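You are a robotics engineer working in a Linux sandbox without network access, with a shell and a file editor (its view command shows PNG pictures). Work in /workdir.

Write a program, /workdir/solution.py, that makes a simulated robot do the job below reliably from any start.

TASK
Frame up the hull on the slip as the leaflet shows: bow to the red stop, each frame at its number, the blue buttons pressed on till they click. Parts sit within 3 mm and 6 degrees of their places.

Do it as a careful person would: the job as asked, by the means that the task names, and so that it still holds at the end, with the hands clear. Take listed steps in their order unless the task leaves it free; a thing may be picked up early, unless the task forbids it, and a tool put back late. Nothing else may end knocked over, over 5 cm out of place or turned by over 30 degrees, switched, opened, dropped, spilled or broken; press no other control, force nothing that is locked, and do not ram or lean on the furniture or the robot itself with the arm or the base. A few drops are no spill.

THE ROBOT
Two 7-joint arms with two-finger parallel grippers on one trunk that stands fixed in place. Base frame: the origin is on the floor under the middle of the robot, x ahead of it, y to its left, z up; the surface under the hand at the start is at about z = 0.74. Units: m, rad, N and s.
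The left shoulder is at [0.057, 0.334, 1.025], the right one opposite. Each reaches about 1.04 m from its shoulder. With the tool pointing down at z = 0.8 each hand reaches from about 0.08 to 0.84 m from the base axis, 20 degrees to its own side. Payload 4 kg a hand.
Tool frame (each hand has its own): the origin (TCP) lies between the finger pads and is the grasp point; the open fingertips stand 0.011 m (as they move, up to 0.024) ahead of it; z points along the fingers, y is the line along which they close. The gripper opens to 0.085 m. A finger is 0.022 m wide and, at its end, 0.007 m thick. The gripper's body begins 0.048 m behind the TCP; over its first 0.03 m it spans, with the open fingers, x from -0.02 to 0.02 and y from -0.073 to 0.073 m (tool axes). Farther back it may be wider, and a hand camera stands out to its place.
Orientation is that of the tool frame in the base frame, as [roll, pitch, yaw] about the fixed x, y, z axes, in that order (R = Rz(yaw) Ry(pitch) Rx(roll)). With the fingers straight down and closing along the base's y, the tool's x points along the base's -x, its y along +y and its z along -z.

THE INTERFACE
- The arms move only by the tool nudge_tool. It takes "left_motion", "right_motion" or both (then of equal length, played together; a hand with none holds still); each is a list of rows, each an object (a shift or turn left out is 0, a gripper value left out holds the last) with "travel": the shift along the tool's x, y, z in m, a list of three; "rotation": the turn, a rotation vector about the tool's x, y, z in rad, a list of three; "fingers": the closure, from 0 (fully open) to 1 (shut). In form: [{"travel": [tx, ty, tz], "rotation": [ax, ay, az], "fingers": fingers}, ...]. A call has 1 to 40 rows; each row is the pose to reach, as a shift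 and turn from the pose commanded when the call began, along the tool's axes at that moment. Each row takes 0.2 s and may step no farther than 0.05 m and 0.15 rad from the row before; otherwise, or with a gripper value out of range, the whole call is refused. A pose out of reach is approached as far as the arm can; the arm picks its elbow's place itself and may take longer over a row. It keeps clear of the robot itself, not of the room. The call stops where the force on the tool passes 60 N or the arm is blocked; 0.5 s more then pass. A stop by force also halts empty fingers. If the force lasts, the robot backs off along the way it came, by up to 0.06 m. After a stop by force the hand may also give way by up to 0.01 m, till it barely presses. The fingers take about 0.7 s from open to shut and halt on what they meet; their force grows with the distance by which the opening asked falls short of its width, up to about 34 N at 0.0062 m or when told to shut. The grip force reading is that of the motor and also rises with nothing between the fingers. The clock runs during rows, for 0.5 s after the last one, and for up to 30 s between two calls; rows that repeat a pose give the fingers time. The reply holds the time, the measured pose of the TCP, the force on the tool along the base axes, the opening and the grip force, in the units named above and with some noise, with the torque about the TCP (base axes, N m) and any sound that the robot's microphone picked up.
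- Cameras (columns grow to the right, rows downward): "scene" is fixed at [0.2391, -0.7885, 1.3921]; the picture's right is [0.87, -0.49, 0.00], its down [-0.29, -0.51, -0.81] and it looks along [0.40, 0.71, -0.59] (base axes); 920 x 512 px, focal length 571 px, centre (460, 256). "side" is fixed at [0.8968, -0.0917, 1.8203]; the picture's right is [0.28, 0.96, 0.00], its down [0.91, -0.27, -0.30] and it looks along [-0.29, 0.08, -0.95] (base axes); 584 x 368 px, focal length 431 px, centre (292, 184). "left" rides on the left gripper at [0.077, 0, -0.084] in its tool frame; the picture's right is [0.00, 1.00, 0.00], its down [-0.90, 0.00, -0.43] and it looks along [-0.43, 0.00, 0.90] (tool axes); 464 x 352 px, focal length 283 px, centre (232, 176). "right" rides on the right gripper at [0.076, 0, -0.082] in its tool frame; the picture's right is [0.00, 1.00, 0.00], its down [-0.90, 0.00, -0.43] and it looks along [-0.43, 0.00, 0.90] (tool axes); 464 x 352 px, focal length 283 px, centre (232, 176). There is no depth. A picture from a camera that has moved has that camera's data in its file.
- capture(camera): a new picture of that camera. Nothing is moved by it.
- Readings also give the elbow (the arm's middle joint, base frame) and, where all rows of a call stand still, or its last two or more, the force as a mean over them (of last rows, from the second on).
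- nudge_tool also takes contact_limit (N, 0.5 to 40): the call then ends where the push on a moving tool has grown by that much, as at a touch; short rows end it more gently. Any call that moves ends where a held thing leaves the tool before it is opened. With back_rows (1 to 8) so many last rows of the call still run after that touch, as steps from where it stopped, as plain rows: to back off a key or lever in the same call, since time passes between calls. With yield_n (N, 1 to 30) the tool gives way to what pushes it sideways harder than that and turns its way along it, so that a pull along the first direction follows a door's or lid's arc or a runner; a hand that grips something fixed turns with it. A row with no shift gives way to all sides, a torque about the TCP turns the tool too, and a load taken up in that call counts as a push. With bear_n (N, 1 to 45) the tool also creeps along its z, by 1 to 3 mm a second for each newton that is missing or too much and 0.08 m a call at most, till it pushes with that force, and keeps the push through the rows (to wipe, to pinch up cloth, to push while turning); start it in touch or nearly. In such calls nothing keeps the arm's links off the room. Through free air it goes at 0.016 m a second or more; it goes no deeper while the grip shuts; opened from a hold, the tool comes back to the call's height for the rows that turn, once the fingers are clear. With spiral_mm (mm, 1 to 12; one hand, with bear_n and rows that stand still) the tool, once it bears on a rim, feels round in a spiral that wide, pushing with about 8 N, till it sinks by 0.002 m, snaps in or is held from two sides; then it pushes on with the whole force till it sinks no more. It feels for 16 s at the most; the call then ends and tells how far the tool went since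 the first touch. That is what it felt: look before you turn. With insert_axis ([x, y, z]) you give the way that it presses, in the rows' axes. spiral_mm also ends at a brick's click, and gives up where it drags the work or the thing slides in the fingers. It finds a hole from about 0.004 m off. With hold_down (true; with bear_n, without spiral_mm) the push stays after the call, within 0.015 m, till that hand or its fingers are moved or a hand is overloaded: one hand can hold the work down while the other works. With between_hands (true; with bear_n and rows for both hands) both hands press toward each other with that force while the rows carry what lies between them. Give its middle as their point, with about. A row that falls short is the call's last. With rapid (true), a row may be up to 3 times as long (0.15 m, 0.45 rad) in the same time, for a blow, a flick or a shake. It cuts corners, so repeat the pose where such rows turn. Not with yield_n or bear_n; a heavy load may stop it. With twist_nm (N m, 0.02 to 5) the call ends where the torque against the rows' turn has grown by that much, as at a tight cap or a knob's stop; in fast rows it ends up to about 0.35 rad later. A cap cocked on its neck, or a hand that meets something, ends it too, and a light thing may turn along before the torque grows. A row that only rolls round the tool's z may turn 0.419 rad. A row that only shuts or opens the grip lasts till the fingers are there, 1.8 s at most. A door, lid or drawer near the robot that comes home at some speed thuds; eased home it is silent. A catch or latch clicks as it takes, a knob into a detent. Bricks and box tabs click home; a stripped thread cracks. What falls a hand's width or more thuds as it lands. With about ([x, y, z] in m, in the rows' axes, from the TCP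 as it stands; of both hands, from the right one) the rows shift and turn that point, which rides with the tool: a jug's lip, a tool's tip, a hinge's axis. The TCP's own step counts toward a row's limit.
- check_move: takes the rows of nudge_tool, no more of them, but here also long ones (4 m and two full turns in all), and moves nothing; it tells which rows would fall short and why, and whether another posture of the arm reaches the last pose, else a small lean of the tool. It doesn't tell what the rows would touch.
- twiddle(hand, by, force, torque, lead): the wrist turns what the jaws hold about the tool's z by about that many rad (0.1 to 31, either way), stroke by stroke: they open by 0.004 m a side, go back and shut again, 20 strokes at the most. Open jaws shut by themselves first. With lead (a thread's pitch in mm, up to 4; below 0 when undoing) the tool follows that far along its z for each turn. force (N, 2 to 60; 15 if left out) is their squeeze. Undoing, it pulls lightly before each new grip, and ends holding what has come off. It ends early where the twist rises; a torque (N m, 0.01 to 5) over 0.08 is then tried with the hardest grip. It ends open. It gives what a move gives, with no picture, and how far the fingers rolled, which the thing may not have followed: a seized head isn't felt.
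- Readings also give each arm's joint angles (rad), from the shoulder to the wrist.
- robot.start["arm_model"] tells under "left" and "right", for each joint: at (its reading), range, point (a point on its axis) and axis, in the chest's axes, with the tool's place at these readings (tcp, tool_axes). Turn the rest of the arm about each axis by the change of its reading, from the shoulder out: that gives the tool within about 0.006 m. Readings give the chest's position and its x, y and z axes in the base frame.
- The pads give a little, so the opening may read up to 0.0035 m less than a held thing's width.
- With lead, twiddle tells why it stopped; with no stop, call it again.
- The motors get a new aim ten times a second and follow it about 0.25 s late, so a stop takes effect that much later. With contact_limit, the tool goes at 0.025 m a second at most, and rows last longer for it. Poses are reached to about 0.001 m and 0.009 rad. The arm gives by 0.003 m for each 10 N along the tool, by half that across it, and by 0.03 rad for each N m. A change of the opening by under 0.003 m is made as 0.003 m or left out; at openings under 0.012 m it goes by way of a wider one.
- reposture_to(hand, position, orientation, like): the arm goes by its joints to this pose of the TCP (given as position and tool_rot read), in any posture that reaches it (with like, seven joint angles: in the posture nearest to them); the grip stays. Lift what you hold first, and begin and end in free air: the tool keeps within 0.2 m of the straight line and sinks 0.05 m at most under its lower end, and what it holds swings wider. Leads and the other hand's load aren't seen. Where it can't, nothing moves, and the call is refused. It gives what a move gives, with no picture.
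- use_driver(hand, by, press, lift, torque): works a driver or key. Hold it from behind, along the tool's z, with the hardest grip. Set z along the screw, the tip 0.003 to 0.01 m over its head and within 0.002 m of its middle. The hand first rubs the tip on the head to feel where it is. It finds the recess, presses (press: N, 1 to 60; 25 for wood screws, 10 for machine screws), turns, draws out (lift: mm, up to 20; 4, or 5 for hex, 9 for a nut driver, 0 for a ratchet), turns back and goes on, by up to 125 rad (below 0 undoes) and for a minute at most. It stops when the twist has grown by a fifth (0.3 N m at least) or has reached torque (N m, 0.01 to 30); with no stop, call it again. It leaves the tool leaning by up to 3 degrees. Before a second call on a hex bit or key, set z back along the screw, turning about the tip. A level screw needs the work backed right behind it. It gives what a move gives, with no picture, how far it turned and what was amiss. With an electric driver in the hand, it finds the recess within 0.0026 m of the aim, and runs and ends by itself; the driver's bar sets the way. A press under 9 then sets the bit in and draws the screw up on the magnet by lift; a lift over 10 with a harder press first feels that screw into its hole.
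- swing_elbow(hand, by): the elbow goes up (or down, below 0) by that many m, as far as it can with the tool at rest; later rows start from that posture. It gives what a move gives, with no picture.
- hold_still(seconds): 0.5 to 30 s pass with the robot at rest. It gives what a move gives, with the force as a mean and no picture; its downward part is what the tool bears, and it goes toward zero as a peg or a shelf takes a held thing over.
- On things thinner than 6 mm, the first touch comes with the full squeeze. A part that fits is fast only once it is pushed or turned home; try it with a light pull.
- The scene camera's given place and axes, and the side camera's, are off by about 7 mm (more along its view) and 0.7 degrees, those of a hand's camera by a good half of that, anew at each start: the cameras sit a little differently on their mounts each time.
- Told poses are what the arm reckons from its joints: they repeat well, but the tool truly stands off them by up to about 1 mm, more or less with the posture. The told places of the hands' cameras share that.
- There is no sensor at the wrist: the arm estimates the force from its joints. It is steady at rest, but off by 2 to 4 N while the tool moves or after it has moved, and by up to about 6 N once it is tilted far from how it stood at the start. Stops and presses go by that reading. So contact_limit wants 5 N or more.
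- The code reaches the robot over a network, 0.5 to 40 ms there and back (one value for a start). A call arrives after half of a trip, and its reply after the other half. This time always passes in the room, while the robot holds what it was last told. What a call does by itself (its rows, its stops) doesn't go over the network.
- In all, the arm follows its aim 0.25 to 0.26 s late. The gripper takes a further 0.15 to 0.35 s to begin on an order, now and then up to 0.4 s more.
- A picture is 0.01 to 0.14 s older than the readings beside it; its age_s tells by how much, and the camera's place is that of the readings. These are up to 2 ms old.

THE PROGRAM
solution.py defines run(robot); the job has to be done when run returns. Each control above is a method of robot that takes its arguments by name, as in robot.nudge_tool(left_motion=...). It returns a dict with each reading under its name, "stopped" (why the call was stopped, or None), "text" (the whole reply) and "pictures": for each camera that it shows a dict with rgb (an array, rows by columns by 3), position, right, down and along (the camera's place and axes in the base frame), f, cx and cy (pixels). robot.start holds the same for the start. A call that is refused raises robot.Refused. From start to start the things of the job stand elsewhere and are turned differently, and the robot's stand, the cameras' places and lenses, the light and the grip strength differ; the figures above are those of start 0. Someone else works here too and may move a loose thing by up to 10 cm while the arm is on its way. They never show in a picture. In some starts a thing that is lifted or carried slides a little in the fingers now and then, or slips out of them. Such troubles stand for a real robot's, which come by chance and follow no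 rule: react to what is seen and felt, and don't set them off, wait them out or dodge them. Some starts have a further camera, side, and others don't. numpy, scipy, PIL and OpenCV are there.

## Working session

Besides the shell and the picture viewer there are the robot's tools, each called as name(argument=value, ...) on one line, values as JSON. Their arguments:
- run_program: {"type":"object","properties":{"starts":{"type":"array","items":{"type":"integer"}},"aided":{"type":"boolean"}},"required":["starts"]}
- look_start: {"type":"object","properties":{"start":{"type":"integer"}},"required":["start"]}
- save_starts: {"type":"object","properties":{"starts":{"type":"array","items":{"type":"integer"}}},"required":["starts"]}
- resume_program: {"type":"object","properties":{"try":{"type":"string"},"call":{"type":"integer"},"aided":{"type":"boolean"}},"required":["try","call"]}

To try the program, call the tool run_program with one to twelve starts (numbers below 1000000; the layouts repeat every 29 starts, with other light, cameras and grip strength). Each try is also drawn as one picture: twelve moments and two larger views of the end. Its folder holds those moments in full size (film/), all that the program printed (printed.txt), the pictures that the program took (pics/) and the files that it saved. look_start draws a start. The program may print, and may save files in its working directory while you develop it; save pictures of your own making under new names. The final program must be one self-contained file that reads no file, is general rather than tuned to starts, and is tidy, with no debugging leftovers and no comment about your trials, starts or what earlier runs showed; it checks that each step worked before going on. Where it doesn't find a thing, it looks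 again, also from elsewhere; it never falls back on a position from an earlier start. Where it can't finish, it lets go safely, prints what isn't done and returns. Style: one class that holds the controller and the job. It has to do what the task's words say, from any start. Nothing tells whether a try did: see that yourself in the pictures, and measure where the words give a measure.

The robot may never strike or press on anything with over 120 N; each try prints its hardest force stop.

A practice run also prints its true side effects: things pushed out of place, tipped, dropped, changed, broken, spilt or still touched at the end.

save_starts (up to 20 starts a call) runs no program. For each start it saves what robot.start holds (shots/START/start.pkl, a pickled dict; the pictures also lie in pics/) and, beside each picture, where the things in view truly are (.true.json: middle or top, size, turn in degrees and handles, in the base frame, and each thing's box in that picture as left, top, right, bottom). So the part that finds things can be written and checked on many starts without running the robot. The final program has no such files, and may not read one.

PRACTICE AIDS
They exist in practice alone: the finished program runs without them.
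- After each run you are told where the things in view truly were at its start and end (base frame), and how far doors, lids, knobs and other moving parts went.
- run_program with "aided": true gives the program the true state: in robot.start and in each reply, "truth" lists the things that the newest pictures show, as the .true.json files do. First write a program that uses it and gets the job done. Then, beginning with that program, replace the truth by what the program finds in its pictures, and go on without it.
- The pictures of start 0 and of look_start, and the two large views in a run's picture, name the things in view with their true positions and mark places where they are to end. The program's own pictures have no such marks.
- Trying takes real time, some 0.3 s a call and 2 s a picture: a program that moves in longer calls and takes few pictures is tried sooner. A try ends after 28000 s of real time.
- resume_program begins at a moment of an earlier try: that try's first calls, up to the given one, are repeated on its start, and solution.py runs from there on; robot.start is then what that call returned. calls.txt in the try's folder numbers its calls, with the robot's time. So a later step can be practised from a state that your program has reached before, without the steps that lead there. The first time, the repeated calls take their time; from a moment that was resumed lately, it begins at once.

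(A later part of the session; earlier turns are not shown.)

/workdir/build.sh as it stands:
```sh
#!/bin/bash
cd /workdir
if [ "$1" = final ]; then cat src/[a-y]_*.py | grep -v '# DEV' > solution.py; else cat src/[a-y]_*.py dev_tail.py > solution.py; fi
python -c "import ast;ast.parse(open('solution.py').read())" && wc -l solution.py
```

```bash
cd /workdir && cat src/g_robot.py
```

```text
# ---------------------------------------------------------------- the robot and its job

OPEN = 0.085
MAT_THICKNESS = 8 * MM
CLEARANCE = 0.115
HOVER = 0.02
SEEN = 0.38


def other(hand):
    return "right" if hand == "left" else "left"


def side_of(hand):
    return 1 if hand == "left" else -1


class Shipwright:
    """Moves the arms, keeps track of the parts and builds the hull.

    A step that goes wrong raises RuntimeError; the job then frees the hands, looks again and goes on.
    """

    def __init__(self, robot):
        self.robot = robot
        self.reading = robot.start
        self.arms = {hand: arm_model(robot.start, hand) for hand in HANDS}
        self.mounts = {hand: Record(T=inverse(self.tool(hand)) @ make_view(robot.start["pictures"][hand]).told) for hand in HANDS}
        self.parts = kit()
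        self.keel = self.parts[0]
        self.slip = Record(name="slip", shape=SLIP, T=None, holder=None)
        self.mat_level = 0.74 + MAT_THICKNESS
        self.mat = None
        self.phantoms = []

    # ------------------------------------------------------------ what is where

    def tool(self, hand):
        return pose(self.reading[hand + "_position"], Rotation.from_euler("xyz", self.reading[hand + "_tool_rot"]).as_rotvec())

    def gap(self, hand):
        return float(np.clip(self.reading[hand + "_finger_gap"], 0, OPEN))

    def joints(self, hand):
        return np.array(self.reading[hand + "_joint angles"])

    def things(self):
        return [thing for thing in (self.slip, *self.parts) if thing.T is not None]

    def held(self, hand):
        return [part for part in self.parts if part.holder == hand]

    def holder_pose(self, holder):
        return np.eye(4) if holder is None else self.slip.T if holder == "hull" else self.tool(holder)

    def where(self, thing):
        return self.holder_pose(thing.holder) @ thing.T

    def give(self, part, holder):
        part.T, part.holder = inverse(self.holder_pose(holder)) @ self.where(part), holder

    def goal(self, part):
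        """Where the part is to go: the keel into the groove, all else onto the keel as it stands."""
        return self.slip.T @ part.seat if part is self.keel else self.where(self.keel) @ part.seat

    def obstacles(self, but=None):
        """The things at rest, and the space behind the mat where the leaflet leans."""
        bodies = [(thing.shape, self.where(thing)) for thing in self.things() if thing is not but and thing.holder not in HANDS]
        return [*bodies, (BACKDROP, pose([self.mat[1, 0], self.mat[:, 1].mean(), self.mat_level]))]

    def carried(self, hand, tool):
        return hand_bodies(tool, self.gap(hand)) + [(part.shape, tool @ part.T) for part in self.held(hand)]

    def aloft(self, tool, bodies):
        """The tool's pose raised till these bodies clear all on the table."""
        return raised(tool, max(0, self.mat_level + BOARD * MM + CLEARANCE - lowest(bodies)))

    # ------------------------------------------------------------ moving

    def call(self, control, **arguments):
        """Runs a control, and notes a part that has left the fingers."""
        try:
            self.reading = getattr(self.robot, control)(**arguments)
        except self.robot.Refused as refusal:
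            raise RuntimeError(f"{control} was refused: {refusal}") from None
        note(control, self.reading["stopped"], self.reading.get("sound", ""), *[line for line in self.reading["text"].splitlines() if line.split(":")[0] not in self.reading])  # DEV
        return self.reading["stopped"]

    def move(self, hand, target, guard=None, step=0.04):
        """A straight move. With a guard (N) it ends at a touch; returns whether it was stopped."""
        start = self.tool(hand)
        steps = [offset(start, waypoint) for waypoint in between(start, target, max(step, np.linalg.norm(target[:3, 3] - start[:3, 3]) / 38))]
        rows = [{"travel": list(one[:3]), "rotation": list(one[3:])} for one in steps + steps[-1:]]
        limit = {"contact_limit": guard} if guard else {}
        stopped = self.call("nudge_tool", **{hand + "_motion": rows}, **limit)
        self.check_hold(hand)
        return bool(stopped)

    def settle(self, hand, target):
        """Moves as near to the target as the arm's steps allow."""
        for _ in range(3):
            miss = offset(self.tool(hand), target)
            if np.linalg.norm((self.tool(hand) - target)[:2, 3]) < 0.55 * MM and np.abs(miss[3:]).max() < 0.006 and np.linalg.norm(miss[:3]) < 2 * MM:
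                return
            if self.move(hand, target):
                raise RuntimeError("the arm was stopped")

    def fingers(self, hand, gap):
        if abs(gap - self.gap(hand)) > 1 * MM:
            self.call("nudge_tool", **{hand + "_motion": [{"fingers": float(1 - gap / OPEN)}] * 2})

    def check_hold(self, hand):
        for part in self.held(hand):
            if self.gap(hand) < part.width - 3 * MM:
                part.T = part.holder = None
                raise RuntimeError(f"the {part.name} slipped out of the fingers")

    def rise(self, hand):
        tool = self.tool(hand)
        above = self.aloft(tool, self.carried(hand, tool))
        if above[2, 3] > tool[2, 3] + 5 * MM and self.move(hand, above):
            raise RuntimeError("the arm was stopped on its way up")

    def is_free(self, hand, joints):
        """Whether the arm, its hand and its load are clear of everything in this posture."""
        bodies = self.carried(hand, forward(self.arms[hand], joints)[0])
        return (lowest(bodies) > self.mat_level + 0.05
                and apart(arm_line(self.arms[hand], joints), arm_line(self.arms[other(hand)], self.joints(other(hand)))) > 0.125
                and not clash(bodies, self.obstacles() + self.carried(other(hand), self.tool(other(hand))), 12 * MM))

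    def route(self, hand, target):
        """Poses with postures that lead to the target by free swings of the joints, or None."""
        start = self.tool(hand)
        detours = [[]]
        for back_by, up in ((0.08, 0.03), (0.0, 0.08), (0.16, 0.08)):
            ends = [pose([-back_by, 0, up]) @ end for end in (start, target)]
            detours += [ends[:1], ends[1:], ends]
        for detour in detours:
            stops = [(tool, posture(self.arms[hand], tool)) for tool in (*detour, target)]
            if all(joints is not None for _, joints in stops):
                corners = [self.joints(hand), *(joints for _, joints in stops)]
                swings = (np.linspace(a, b, int(np.abs((b - a) * (3, 3, 2, 2, 1, 1, 1)).max() / 0.15) + 2)[1:] for a, b in zip(corners, corners[1:]))
                if all(self.is_free(hand, joints) for swing in swings for joints in swing):
                    return stops
        return None

    def travel(self, hand, target):
        """Takes the hand up and over to a pose in free air."""
        self.rise(hand)
        stops = self.route(hand, target)
        if stops is None:
            raise RuntimeError(f"the {hand} arm has no free way")
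        for tool, joints in stops:
            stopped = self.call("reposture_to", hand=hand, position=list(tool[:3, 3]), like=list(joints),
                                orientation=list(Rotation.from_matrix(tool[:3, :3]).as_euler("xyz")))
            self.check_hold(hand)
            if stopped:
                raise RuntimeError(f"the {hand} arm was stopped on its way")

    def park(self, hand):
        spot = upright_tool([0.36, side_of(hand) * 0.56, self.mat_level + 0.27], 0)
        if np.linalg.norm(self.tool(hand)[:3, 3] - spot[:3, 3]) > 0.02:
            self.travel(hand, spot)

    def within_reach(self, hand, tool):
        """The tool's pose, shifted along the table as little as the arm needs."""
        outward = unit((tool[:3, 3] - self.arms[hand].points[1]) * (1, 1, 0))
        for shift in sorted(np.arange(-0.3, 0.2, 0.02), key=abs):
            if posture(self.arms[hand], pose(shift * outward) @ tool) is not None:
                return pose(shift * outward) @ tool
        raise RuntimeError(f"a viewpoint is out of the {hand} arm's reach")

    # ------------------------------------------------------------ seeing

    def look(self, hand):
        view = make_view(self.robot.capture(camera=hand)["pictures"][hand])
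        view.hand, view.tool, view.other_tool = hand, Record(T=self.tool(hand)), self.tool(other(hand))
        view.chain = [back(self.mounts[hand]), back(view.tool)]
        view.gripper = gripper_shape(round(self.gap(hand), 4))
        own = [(view.gripper, view.chain[:1])]
        view.covers = own + [(shape, view.chain + [T]) for shape, T in hand_bodies(view.other_tool, self.gap(other(hand)))]
        view.hidden = hand_mask(view, own)
        return view

    def chain(self, view, thing):
        if thing.holder == view.hand:
            return [view.chain[0], thing]
        return view.chain + {None: [], "hull": [self.slip]}.get(thing.holder, [view.other_tool]) + [thing]

    def sightings(self, views, things):
        return [sighting(view, thing.shape, self.chain(view, thing),
                         view.covers + [(cover.shape, self.chain(view, cover)) for cover in self.things() if cover is not thing])
                for view in views for thing in things]

    def fit(self, views, thing, shift, turn, reach=0):
        """Fits one thing's pose to the views, and tells how well they bear it out."""
        riders = [part for part in self.parts if part.holder == "hull" and thing is self.slip]
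        seen = self.sightings(views, [thing, *riders])
        loosen(thing, shift, turn)
        if reach:
            search(seen, [thing], reach)
        refine(seen, [thing])
        show(thing.name, seen)  # DEV
        return support(seen)

    def fit_at_rest(self, views, thing, shift, yaw, reach, lift=1.0, tilt=0.7):
        """The same for a thing that stays about level, whichever of its axes points up."""
        up = np.abs(self.where(thing)[2, :3])
        return self.fit(views, thing, shift + up * (lift - shift), tilt + up * (yaw - tilt), reach)

    def viewpoints(self, round_):
        """Hands and tool poses for pictures of the whole mat; each round looks from other places."""
        spots = [[(0.10, 0.12, 0), (-0.03, 0.47, 90)], [(-0.10, 0.05, -90), (0.0, 0.33, 0)],
                 [(0.10, 0.2, 60), (0.12, 0.42, 45)], [(-0.12, 0.25, 90), (-0.08, 0.25, -60)]][round_ % 4]
        for hand in HANDS:
            for x, y, azimuth in spots:
                tool = upright_tool([*(self.mat.mean(0) + (x, side_of(hand) * y)), self.mat_level + 0.27], side_of(hand) * azimuth)
                yield hand, self.within_reach(hand, tool @ pose(-self.mounts[hand].T[0, 3] * X))

    def pictures_from(self, viewpoints):
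        views = []
        for hand, tool in viewpoints:
            self.park(other(hand))
            self.travel(hand, tool)
            self.fingers(hand, OPEN)
            self.call("hold_still", seconds=0.5)
            views.append(self.look(hand))
        return views

    def find_slip(self, views):
        """Finds the slip, with what stands on it, in whichever view shows it best."""
        before, found = self.slip.T, []
        for view in views:
            for T in propose([view], [unexplained(view, [])], SLIP, pose((self.mat_level + BOARD * MM) * Z), *(self.mat + [[-0.05], [0.05]]), 2):
                for turn in (0, np.pi):
                    self.slip.T = T @ pose(turn=turn * Z)
                    share = self.fit_at_rest([view], self.slip, 5, 1.5, 10, 3, 0.3)
                    seen = sum(len(visible_edges(one)) for one in self.sightings([view], [self.slip]))
                    found.append((share * min(1, seen / 400), self.slip.T))
        share, T = max(found, key=lambda one: one[0], default=(0, None))
        note("slip", np.round([f[0] for f in found], 2))  # DEV
        self.slip.T = T if share > SEEN else before
        return share > SEEN

    def calibrate(self, views):
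        """Finds how each camera sits on its hand, from the slip seen from three sides and from the finger pads."""
        for hand in HANDS:
            self.park(other(hand))
            for azimuth, gap in ((0, OPEN), (-65, 0.03), (65, 0.02)):
                tool = upright_tool(self.slip.T[:3, 3] + (-0.01, side_of(hand) * 0.06, CLEARANCE + 0.025), azimuth)
                self.travel(hand, self.within_reach(hand, tool))
                self.fingers(hand, gap)
                self.call("hold_still", seconds=0.5)
                views = [*views, self.look(hand)]
        for hand in HANDS:
            own = [view for view in views if view.hand == hand]
            pads = [sighting(view, view.gripper, view.chain[:1], keep=view.gripper.plain) for view in own]
            mount = loosen(self.mounts[hand], 5, 0.5)
            search(pads, [mount], 24)
            refine(pads, [mount])
        if self.fit_at_rest(views[-6:], self.slip, 4, 1, 14, 3, 0.1) < SEEN and not self.find_slip(views[-6:]):
            raise RuntimeError("the slip was lost from sight")
        self.slip.T = pose(self.slip.T[:3, 3], heading(self.slip.T[:, 0]) * Z)
        seen = self.sightings(views, [self.slip]) + [sighting(view, view.gripper, view.chain[:1], keep=view.gripper.plain) for view in views]
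        unknowns = [loosen(self.slip, 3, (0.02, 0.02, 1)), *self.mounts.values(), *(loosen(view.tool, 0.4, 0.12) for view in views)]
        refine(seen, unknowns, (3, 2, 1.5, 1, 0.7, 0.6))
        show("calibration", seen)  # DEV
        note("calibration", support(seen), self.slip.T[:3, 3], [offset(m.expected, m.T) * 1e3 for m in self.mounts.values()])  # DEV
        self.mat_level = self.slip.T[2, 3] - BOARD * MM
        for view in views:
            view.hidden = hand_mask(view, view.covers[:1])
        return views

    def rests(self, part, stray):
        """How a part may rest: the turn, the level under it, and how unsure its height and tilt are."""
        if "deck" in part.kind:
            return [(0 * X, self.mat_level + height, 5, 6) for height in ((0, 0.02) if stray else (0.008,))]
        table, flat = self.mat_level - MAT_THICKNESS, [90 * DEG * X, -90 * DEG * X][:2 if part is self.keel else 1]
        if not stray:
            return [(0 * X, self.mat_level, 1, 0.7)]
        return [(0 * X, table, 1, 0.7), *((turn, level, 3, 2) for turn in flat for level in (self.mat_level, table))]

    def candidates(self, views, part, stray, count):
        """Likely poses of a part, each with how unsure its height and tilt are."""
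        low, high = self.mat + [[-0.09], [0.09]]
        if part.kind == "button":
            spots = np.vstack([blue_spots(view, self.mat_level + 4 * MM) for view in views])
            spots = spots[(spots[:, :2] > low).all(1) & (spots[:, :2] < high).all(1)]
            for k, spot in enumerate(spots):
                near = np.linalg.norm(spots - spot, axis=1) < 0.012
                if not near[:k].any():
                    for turn in [np.eye(4), *(pose(turn=yaw * DEG * Z) @ pose(turn=90 * DEG * X) for yaw in range(0, 180, 30))]:
< truncated lines 294-312 >
...DEV
        for share, shape, T in sorted(found, key=lambda one: -one[0]):
            waiting = [part for part in group if part.T is None and part.shape is shape]
            if share > SEEN and waiting and not self.is_taken(shape, T):
                waiting[0].T = T
                note("  found", waiting[0].name, f"{share:.2f}", np.round(apply(T, shape.middle), 4), np.round(turn_of(T) / DEG, 1))  # DEV

    def is_taken(self, shape, T):
        """Whether a known thing is there, or what seemed to be this part and was not."""
        middle = apply(T, shape.middle)
        for known, at in [(thing.shape, self.where(thing)) for thing in self.things() if thing is not self.slip]:
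            shared = [reaches_into(known, apply(inverse(at) @ T, points), 2 * MM) for points in np.array_split(shape.wire, 12)]
            if np.mean(shared) > 0.3 or np.linalg.norm(apply(at, known.middle) - middle) < 0.01:
                return True
        return any(known is shape and np.linalg.norm(place - middle) < 0.01 for known, place in self.phantoms)

    def find_parts(self, views):
        for stray in (False, True):
            for kind in ("keel", "aft deck", "fore deck", "frame", "stringer", "button"):
                group = [part for part in self.parts if part.kind == kind and part.T is None]
                if group and not (stray and kind == "button"):
                    self.find_kind(views, group, stray)

    def first_survey(self):
        views = [make_view(picture) for picture in self.robot.start["pictures"].values()]
        for view in views:
            view.chain, view.hidden = [inverse(view.told)], 0
        self.mat = mat_box(views, self.mat_level)
        if self.mat is None:
            self.mat = np.array([(0.35, -0.43), (0.65, 0.43)])
        for round_ in range(4):
            views = self.pictures_from(self.viewpoints(round_))
            box = mat_box(views, self.mat_level)
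            note("mat", self.mat, box)  # DEV
            self.mat = self.mat if box is None else box
            if self.find_slip(views):
                self.find_parts(self.calibrate(views))
                return
        raise RuntimeError("the slip was not found")

    def survey(self, wanted):
        """Looks over the table afresh, from ever more places till the wanted part is found."""
        views = []
        for round_ in range(4):
            views += self.pictures_from(self.viewpoints(round_))
            if self.fit_at_rest(views, self.slip, 2, 0.5, 5, 0.5, 0.05) < SEEN:
                self.find_slip(views[-4:])
            for part in self.parts:
                if part.holder is None:
                    part.T = None
            self.find_parts(views)
            if self.choose(wanted):
                return
        raise RuntimeError(f"the {wanted.name} was not found")

    def choose(self, part):
        """Whether the part's place is known; if not, that of a later part of the same shape will do."""
        for twin in self.parts:
            if part.T is None and twin.shape is part.shape and twin.T is not None and twin.holder is None:
                part.T, twin.T = twin.T, None
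        return part.T is not None

    # ------------------------------------------------------------ planning

    def reach_cost(self, hand, tool, load):
        """How awkward it is to work at this pose and to rise from it with the load; None if it cannot be done."""
        above = self.aloft(tool, hand_bodies(tool, 0) + load)
        postures = [posture(self.arms[hand], one) for one in (tool, above)]
        return None if any(joints is None for joints in postures) else max(map(strain, postures))

    def has_room(self, part, at, tool, gap):
        """Whether the open hand can come down to the part at that pose."""
        others = self.obstacles(but=part)
        floor = min(lowest([(part.shape, at)]), self.mat_level) - 0.5 * MM
        return lowest(hand_bodies(tool, gap)) > floor and not any(clash(hand_bodies(raised(tool, up), gap), others, 1.5 * MM) for up in (0, 0.02, 0.05))

    def plan(self, part):
        """The easiest way to take the part and seat it with one hand: the hand, the grasp and the twin of the seat."""
        start, ways = self.where(part), []
        for hand, (k, grasp) in itertools.product(HANDS, enumerate(part.grasps)):
            taking = self.reach_cost(hand, start @ grasp.T, [(part.shape, start)])
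            for twin in part.shape.twins if taking is not None else ():
                end = self.goal(part) @ twin
                putting = self.reach_cost(hand, end @ grasp.T, [(part.shape, end)]) if end[2, 2] > 0 else None
                if putting is not None:
                    swing = np.linalg.norm(offset(start, end)[3:])
                    ways.append((grasp.cost + taking + putting + 0.2 * swing + 3 * part.failed.count(k), hand, k, twin))
        for _, hand, k, twin in sorted(ways, key=lambda way: way[0]):
            grasp, end = part.grasps[k], self.goal(part) @ twin
            if self.has_room(part, start, start @ grasp.T, grasp.opening) and self.has_room(part, end, end @ grasp.T, grasp.width + 7 * MM):
                part.failed.append(k)
                return hand, grasp, twin
        return None

    def watching_poses(self, hand, part):
        """Tool poses from which the free hand's camera sees the held part well, the best first."""
        at, worker = self.where(part), hand_bodies(self.tool(other(hand)), self.gap(other(hand)))
        target, points = apply(at, part.shape.middle) - part.depth / 3 * Z, apply(at, part.shape.points[::5])
        rated = []
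        for azimuth, slant, distance in itertools.product(range(0, 360, 20), (55, 42), (0.27, 0.34)):
            camera = vantage(target, azimuth, slant, distance)
            hidden = np.any([blocked(shape, T, points, camera[:3, 3]) for shape, T in worker + self.obstacles()[:-1]], axis=0)
            facing = abs(at[:3, 1] @ camera[:3, 2]) if part.kind in ("keel", "frame", "stringer") else 0.7
            tool = camera @ inverse(self.mounts[hand].T)
            joints = posture(self.arms[hand], tool)
            if joints is not None and facing > 0.3:
                own_side = side_of(hand) * np.sin(azimuth * DEG)
                rated.append((hidden.mean() * 3 - min(facing, 0.7) + 3 * distance + 0.3 * strain(joints) - 0.3 * own_side, tool, joints))
        return [(tool, joints) for _, tool, joints in sorted(rated, key=lambda one: one[0])]

    def watch(self, hand, part):
        """Brings the free hand to where it sees the held part and stays clear of the other hand's way up and down."""
        worker = self.tool(other(hand))
        ways = [body for height in (-0.08, -0.04, 0, 0.04) for body in self.carried(other(hand), raised(worker, height))]
        for tool, joints in self.watching_poses(hand, part):
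            if self.is_free(hand, joints) and not clash(hand_bodies(tool, OPEN), ways, 0.03) and self.route(hand, tool):
                self.travel(hand, tool)
                self.fingers(hand, OPEN)
                return True
        return False

    # ------------------------------------------------------------ taking and seating

    def find_again(self, part, views):
        """Fits a part that is about to be taken to close views of it."""
        before = self.where(part)
        unsure = (3, 3) if "deck" in part.kind else (2, 1)
        share = self.fit_at_rest(views, part, 4, 10 if part.kind == "button" else 2, 14, *unsure)
        note("close look", part.name, f"{share:.2f}", np.round(offset(before, self.where(part)) * 1e3, 1))  # DEV
        if share < SEEN:
            part.T = part.holder = None
            raise RuntimeError(f"the {part.name} is not where it was")

    def take(self, hand, part, grasp):
        self.park(other(hand))
        tool = self.where(part) @ grasp.T
        self.travel(hand, self.aloft(tool, hand_bodies(tool, 0)))
        self.fingers(hand, 0.06)
        views = [self.look(hand)]
        self.find_again(part, views)
        self.fingers(hand, grasp.opening)
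        top = apply(self.where(part), part.shape.corners)[:, 2].max()
        clear = top + 8 * MM - lowest(hand_bodies(self.where(part) @ grasp.T, grasp.opening))
        if self.move(hand, raised(self.where(part) @ grasp.T, clear), guard=8):
            raise RuntimeError(f"something is in the way over the {part.name}")
        self.find_again(part, [self.look(hand)])
        tool = self.where(part) @ grasp.T
        self.settle(hand, raised(tool, clear))
        if self.move(hand, tool, guard=7, step=4 * MM) and self.tool(hand)[2, 3] > tool[2, 3] + 2.5 * MM:
            raise RuntimeError(f"the fingers met something at the {part.name}")
        self.fingers(hand, 0)
        note("pinched", self.gap(hand), self.reading[hand + "_contact_force"], np.round(offset(tool, self.tool(hand)) * 1e3, 1))  # DEV
        if not -3 * MM < self.gap(hand) - grasp.width < 1.5 * MM:
            self.fingers(hand, grasp.opening)
            raise RuntimeError(f"the fingers did not close on the {part.name}")
        self.give(part, hand)
        part.width = grasp.width
        centred = inverse(grasp.T)
        along = part.T[:3, 3] - centred[:3, 3]
        turn = turn_of(part.T @ grasp.T)
        part.T = pose(along * (1, 0, 1)) @ turned(turn * Y, centred[:3, 3]) @ centred

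    def hull_things(self):
        return [self.slip, *(part for part in self.parts if part.holder == "hull")]

    def observe(self, hand, part, watching):
        """Measures the hull and the part, in the hand or just let go, with the hand's camera and the watching one."""
        views = [self.look(hand)] + ([self.look(other(hand))] if watching else [])
        before = self.slip.T, part.T
        eyes = [loosen(view.tool, 0.8, 0.2) for view in views[1:]]
        hull = self.sightings(views, [thing for thing in self.hull_things() if thing is not part])
        unknowns = [loosen(self.slip, (1.5, 1.5, 1), (0.15, 0.15, 0.4)), *eyes]
        refine(hull, unknowns, (3, 2, 1))
        if support(hull) < SEEN:
            if self.fit_at_rest(views, self.slip, 10, 3, 25, 0.5, 0.1) < SEEN and not self.find_slip(views):
                raise RuntimeError("the slip is not where it was")
            loosen(self.slip, (1.5, 1.5, 1), (0.15, 0.15, 0.4))
        if part.holder == hand:
            closing = np.abs(part.T[1, :3])
            loosen(part, 4 - 3.7 * closing, 0.5 + 3.5 * closing)
        else:
            loosen(part, 2, 2)
        seen = self.sightings(views, [part])
        search(seen, [part], 14)
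        keel = [loosen(self.keel, (0.4, 0.2, 0.1), (1, 0.03, 0.1))] if part is not self.keel else []
        refine(hull + seen, [*unknowns, *keel, part])
        show("observe " + part.name, hull + seen)  # DEV
        note("observe", part.name, f"hull {support(hull):.2f} part", *(f"{support([one]):.2f}" for one in seen), "slip", np.round(offset(before[0], self.slip.T) * 1e3, 1), "part", np.round(offset(before[1], part.T) * 1e3, 1), "keel", np.round(offset(self.keel.seat, self.keel.T) * 1e3, 1) if keel else "")  # DEV
        return support(seen)

    def misfit(self, part):
        """How far the part's middle is from its seat, and by what angle it is turned from it."""
        at, seat = self.where(part), self.slip.T @ part.seat
        shift = np.linalg.norm(apply(at, part.shape.middle) - apply(seat, part.shape.middle))
        if part.kind == "button":
            return shift, np.arccos(np.clip(at[:3, 2] @ seat[:3, 2], -1, 1))
        return shift, min(np.linalg.norm(offset(seat @ twin, at)[3:]) for twin in part.shape.twins)

    def seat(self, hand, part, twin):
        """Carries the held part over its place, lowers it by sight and by feel, and lets go."""
        def seated_tool():
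            return self.goal(part) @ twin @ inverse(part.T)

        self.travel(hand, self.aloft(seated_tool(), self.carried(hand, seated_tool())))
        if self.move(hand, raised(seated_tool(), part.depth + HOVER), guard=8):
            raise RuntimeError("something is in the way over the hull")
        watching = self.watch(other(hand), part)
        for shift in ((0, 0), (0, 0), (0.9, 0), (-0.9, 0), (0, 0.9), (0, -0.9)):
            self.observe(hand, part, watching)
            tool = pose(self.slip.T[:3, :2] @ shift * MM) @ seated_tool()
            self.settle(hand, raised(tool, part.depth + HOVER))
            self.settle(hand, raised(tool, part.depth + 4 * MM))
            note("aimed", np.round((self.tool(hand) - tool)[:3, 3] * 1e3, 1), np.round(offset(tool, self.tool(hand))[3:] * 1e3, 1))  # DEV
            self.move(hand, raised(tool, -2 * MM), guard=30 if part.kind == "button" else 8, step=2 * MM)
            short = self.tool(hand)[2, 3] - tool[2, 3]
            note("lowered", np.round((self.tool(hand) - tool)[:3, 3] * 1e3, 1), self.reading[hand + "_contact_force"])  # DEV
            if short < 1.5 * MM:
                break
            self.observe(hand, part, watching)  # DEV
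            self.move(hand, raised(tool, part.depth + HOVER))
        else:
            raise RuntimeError(f"the {part.name} does not go in")
        self.give(part, "hull")
        self.fingers(hand, part.width + 7 * MM)
        self.move(hand, raised(self.tool(hand), 0.06), step=0.015)
        self.fingers(hand, 0.06)
        share = self.observe(hand, part, watching)
        shift, turn = self.misfit(part)
        note("seated", part.name, f"{share:.2f} {shift / MM:.1f} mm {turn / DEG:.1f} deg")  # DEV
        part.seated = share > SEEN and shift < 2.6 * MM and turn < 5 * DEG
        self.park(other(hand))

    # ------------------------------------------------------------ the job

    def fit_in(self, part):
        if not self.choose(part):
            self.survey(part)
        if self.where(part)[2, 2] < 0.7:
            raise RuntimeError("lying")  # DEV
        way = self.plan(part)
        if way is None:
            raise RuntimeError(f"there is no way to bring the {part.name} to its place")
        hand, grasp, twin = way
        note("=====", part.name, hand, f"cost {grasp.cost:.1f}", self.reading["clock"])  # DEV
        self.take(hand, part, grasp)
        self.seat(hand, part, twin)

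    def free_hands(self):
        for hand in HANDS:
            self.rise(hand)
        for hand in HANDS:
            self.park(hand)

    def build(self):
        self.first_survey()
        for part in self.parts:
            while not part.seated and part.tries < 2:
                part.tries += 1
                try:
                    self.fit_in(part)
                except RuntimeError as trouble:
                    print(f"{part.name}: {trouble}")
                    if part.holder in HANDS:
                        return
                    self.free_hands()
        self.free_hands()
        print("not done:", [part.name for part in self.parts if not part.seated])


def run(robot):
    Shipwright(robot).build()
```

```bash
cd /workdir && sed -n 285,320p src/g_robot.py; cat lib.py fake.py; ./build.sh
```

```text
        """Likely poses of a part, each with how unsure its height and tilt are."""
        low, high = self.mat + [[-0.09], [0.09]]
        if part.kind == "button":
            spots = np.vstack([blue_spots(view, self.mat_level + 4 * MM) for view in views])
            spots = spots[(spots[:, :2] > low).all(1) & (spots[:, :2] < high).all(1)]
            for k, spot in enumerate(spots):
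                near = np.linalg.norm(spots - spot, axis=1) < 0.012
                if not near[:k].any():
                    for turn in [np.eye(4), *(pose(turn=yaw * DEG * Z) @ pose(turn=90 * DEG * X) for yaw in range(0, 180, 30))]:
                        yield pose(spots[near].mean(0)) @ turn @ pose(-BUTTON.middle), 4, 1
            return
        edges = [unexplained(view, self.sightings([view], self.things())) for view in views]
        for turn, level, lift, tilt in self.rests(part, stray):
            rest = raised(pose(turn=turn), level - lowest([(part.shape, pose(turn=turn))]))
            for T in propose(views, edges, part.shape, rest, low, high, count):
                yield T, lift, tilt

    def find_kind(self, views, group, stray):
        """Finds as many as it can of these parts of one kind; frames are told apart by their outlines."""
        shapes = list({id(part.shape): part.shape for part in group}.values())
        found = []
        for T, lift, tilt in self.candidates(views, group[len(group) // 2], stray, 3 + 2 * len(group)):
            trial = Record(name="trial " + group[0].kind, shape=shapes[len(shapes) // 2], T=T, holder=None)
            share = self.fit_at_rest(views, trial, 4, 15 if trial.shape is BUTTON else 2.5, 10, lift, tilt)
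            for shape in shapes if share > SEEN / 3 else ():
                trial = Record(name=trial.name, shape=shape, T=trial.T, holder=None)
                found.append((self.fit_at_rest(views, trial, 2, 1, 5, 1, 0.7) if len(shapes) > 1 else share, shape, trial.T))
        note(group[0].kind, *(f"{share:.2f}" for share, _, _ in sorted(found, key=lambda one: -one[0])[:24]))  # DEV
        for share, shape, T in sorted(found, key=lambda one: -one[0]):
            waiting = [part for part in group if part.T is None and part.shape is shape]
            if share > SEEN and waiting and not self.is_taken(shape, T):
                waiting[0].T = T
                note("  found", waiting[0].name, f"{share:.2f}", np.round(apply(T, shape.middle), 4), np.round(turn_of(T) / DEG, 1))  # DEV

    def is_taken(self, shape, T):
        """Whether a known thing is there, or what seemed to be this part and was not."""
import glob as _g, pickle, sys, time
for _f in sorted(_g.glob('/workdir/src/[a-y]_*.py')):
    exec(compile(open(_f).read(),_f,'exec'),globals())
np.set_printoptions(suppress=True,linewidth=200,precision=3)
from sheet import sheet
def draw(view,each,scale=3,box=None,flip=True,gamma=0.8):
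    im=(255*(view.rgb[...,::-1]/255.)**gamma).astype('u1')
    im=cv2.resize(im,None,fx=scale,fy=scale,interpolation=cv2.INTER_CUBIC)
    allp=[]
    for e in each:
        if e.seen.view is not view: continue
        px=edge_geometry(e.seen,e.index,[])[0]; allp.append(px)
        for p,a in zip(px,e.agree):
            q=((p+0.5)*scale-0.5)*16
            cv2.circle(im,(int(q[0]),int(q[1])),20,(0,255,255) if a>0.35 else (255,0,255) if a>0.12 else (0,0,255),-1,cv2.LINE_AA,4)
    if box=='auto' and allp:
        p=np.vstack(allp); lo=np.maximum(p.min(0)-12,0).astype(int); hi=(p.max(0)+12).astype(int); box=(lo[0],lo[1],hi[0],hi[1])
    if box and box!='auto': im=im[box[1]*scale:box[3]*scale,box[0]*scale:box[2]*scale]
    return im[::-1,::-1].copy() if flip else im
def tool_of(read,h):
    T=pose(read[h+'_position']); T[:3,:3]=Rotation.from_euler('xyz',read[h+'_tool_rot']).as_matrix(); return T
def rview(view,T,xr,yr,res=0.125,step=10,gamma=0.8,gain=1):
    "T: camera <- plane (x right, y down), mm ranges"
    xs=np.arange(xr[0],xr[1],res); ys=np.arange(yr[0],yr[1],res)
    XX,YY=np.meshgrid(xs,ys); P=apply(T,np.stack([XX,YY,0*XX],-1)*MM)
    im=cv2.remap(view.rgb[...,::-1].copy(),project(view,P).astype('f'),None,cv2.INTER_CUBIC)
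    im=(255*np.clip(im*gain/255,0,1)**gamma).astype('u1'); ov=im.copy()
    for x in range(int(np.ceil(xr[0]/step))*step,xr[1],step):
        u=int(round((x-xr[0])/res)); cv2.line(ov,(u,0),(u,im.shape[0]),(255,0,255),1)
        for i in(im,ov): cv2.putText(i,str(x),(u+2,12),0,0.42,(0,255,255),1)
    for y in range(int(np.ceil(yr[0]/step))*step,yr[1],step):
        u=int(round((y-yr[0])/res)); cv2.line(ov,(0,u),(im.shape[1],u),(255,0,255),1)
        for i in(im,ov): cv2.putText(i,str(y),(2,u-2),0,0.42,(0,255,255),1)
    return cv2.addWeighted(im,0.65,ov,0.35,0)
M0=pose([0.077,0,-0.0848],[-0.3488,-0.3488,1.543])
# kinematic stand-in for quick checks of the code's flow on recorded pictures: replays a recorded run
import pickle,sys,numpy as np,cv2
class Done(BaseException): pass
class Replay:
    class Refused(Exception): pass
    def __init__(s,path,stop=None): s.log=pickle.load(open(path+'/rec.pkl','rb')); s.start=s.log[0][2]; s.i=0; s.stop=stop
    def __getattr__(s,name):
        def call(**kw):
            if name=='capture':
                j=next((j for j in range(s.i+1,len(s.log)) if s.log[j][0]=='capture'),None)
                if j is None or (s.stop and j>s.stop): raise Done()
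                if s.log[j][1]['camera']!=kw['camera']: print('DIVERGED at',j); raise Done()
                if j!=s.i+1:
                    s.owner.reading=[l[2] for l in s.log[:j] if 'left_position' in l[2]][-1]
                s.i=j; r=dict(s.log[j][2]); r['pictures']={c:{**p,'rgb':cv2.imdecode(p['rgb'],1)} for c,p in r['pictures'].items()}
                s.state['calls']=j; return r
            if s.i+1>=len(s.log) or (s.stop and s.i>=s.stop): raise Done()
            if s.log[s.i+1][0]!=name: s.state['calls']=s.i; return [l[2] for l in s.log[:s.i+1] if 'left_position' in l[2]][-1]
            s.i+=1; s.state['calls']=s.i; r=s.log[s.i][2]
            if 'refused' in r: raise s.Refused(r['refused'])
            return r
        return call
1402 solution.py
```

run_program(starts=[8])

```text
start 8: the program ran to its end; ended at 922 s after 478 calls; force stops 0; side effects: none; picture: runs/009_start8/film.png
truly, at the start (base frame, m): building slip middle [0.487, 0.015, 0.763], turned -90.0 degrees; keel middle [0.379, 0.012, 0.785], turned -90.0 degrees; hull frame middle [0.353, 0.364, 0.773], turned -90.0 degrees; hull frame middle [0.477, 0.321, 0.773], turned -90.0 degrees; hull frame middle [0.353, 0.278, 0.773], turned -90.0 degrees; hull frame middle [0.477, 0.407, 0.773], turned -90.0 degrees; hull frame middle [0.477, 0.278, 0.773], turned -90.0 degrees; hull frame middle [0.353, 0.321, 0.773], turned -90.0 degrees; hull frame middle [0.477, 0.364, 0.773], turned -90.0 degrees; hull frame middle [0.353, 0.407, 0.773], turned -90.0 degrees; stringer middle [0.278, -0.042, 0.756], turned -108.0 degrees; stringer middle [0.339, 0.02, 0.756], turned -90.0 degrees; aft deck middle [0.373, -0.303, 0.765], turned -90.0 degrees; fore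 deck middle [0.503, -0.307, 0.765], turned -90.0 degrees; deck button middle [0.286, -0.348, 0.755], turned -16.0 degrees; deck button middle [0.281, -0.414, 0.755], turned -41.0 degrees
truly, at the end (base frame, m): building slip middle [0.487, 0.015, 0.763], turned -90.0 degrees; keel middle [0.487, 0.007, 0.805], turned -90.0 degrees; hull frame middle [0.353, 0.364, 0.773], turned -90.0 degrees; hull frame middle [0.487, 0.129, 0.805], turned -90.0 degrees; hull frame middle [0.487, 0.091, 0.805], turned -91.0 degrees; hull frame middle [0.477, 0.407, 0.773], turned -90.0 degrees; hull frame middle [0.487, 0.053, 0.805], turned -91.0 degrees; hull frame middle [0.487, -0.061, 0.805], turned -90.0 degrees; hull frame middle [0.477, 0.364, 0.773], turned -90.0 degrees; hull frame middle [0.353, 0.407, 0.773], turned -90.0 degrees; stringer middle [0.511, 0.034, 0.822], turned -90.0 degrees; stringer middle [0.463, 0.033, 0.822], turned -90.0 degrees; aft deck middle [0.487, 0.096, 0.839], turned -90.0 degrees; fore deck middle [0.488, -0.073, 0.839], turned -90.0 degrees; deck button middle [0.487, 0.148, 0.843], turned -72.0 degrees; deck button middle [0.487, -0.118, 0.843], turned -47.0 degrees
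 [-1.3 -0.6 -0.8 -0.1  1.7  1.8] part [ -0.5   1.3  -0.4  47.7 -12.8  -0.1] keel [ 0.2  0.2  0.3  3.8 -0.5 -3.3]
[460] aimed [-0.3  0.1 13.1] [ 3.2 -0.4 -4.2]
[461] lowered [0.7 0.3 1.6] [-1.2, -0.8, 6.5]
[463] observe fore button hull 0.61 part 0.46 0.49 slip [-0.1  0.9  1.9 -5.2  3.8 -0.3] part [  0.7  -1.    0.6 -36.6  -3.8   0.3] keel [ 0.2  0.2  0.3  3.6 -0.6 -3.5]
[466] observe fore button hull 0.66 part 0.44 0.26 slip [-0.2 -1.3 -1.4 19.8 -1.6  1.2] part [-0.7  1.2 -0.9 17.6 -7.6  0.1] keel [ 0.2  0.4  0.4 11.3 -0.6 -2.3]
[470] aimed [ 0.2 -0.5 12.8] [-4.6 -1.5 -2.1]
[471] lowered [0.8 0.5 1.1] [-0.9, -1.4, 7.5]
[476] observe fore button hull 0.68 part 0.62 0.35 slip [  0.5   0.7  -0.3 -14.2  -1.4  -1.6] part [-1.1 -0.6  0.7  4.2 11.4  2.5] keel [ 0.4  0.5  0.4  9.1 -0.5 -2. ]
[476] seated fore button 0.49 2.4 mm 0.4 deg
not done: ['frame 1', 'frame 5', 'frame 6', 'frame 8', 'port stringer']
cpu 74 calls 478 left ['frame 1', 'frame 5', 'frame 6', 'frame 8', 'port stringer']
                                                                                                                                                                                                                                                                                                                                                                                                                                                                                                                                                                                                                                                                                                                                                                                                                                                                                                                                                                                                                                                                                                                                                                                                                                                                                                                                                                                                                                                            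                                                                                                END
```

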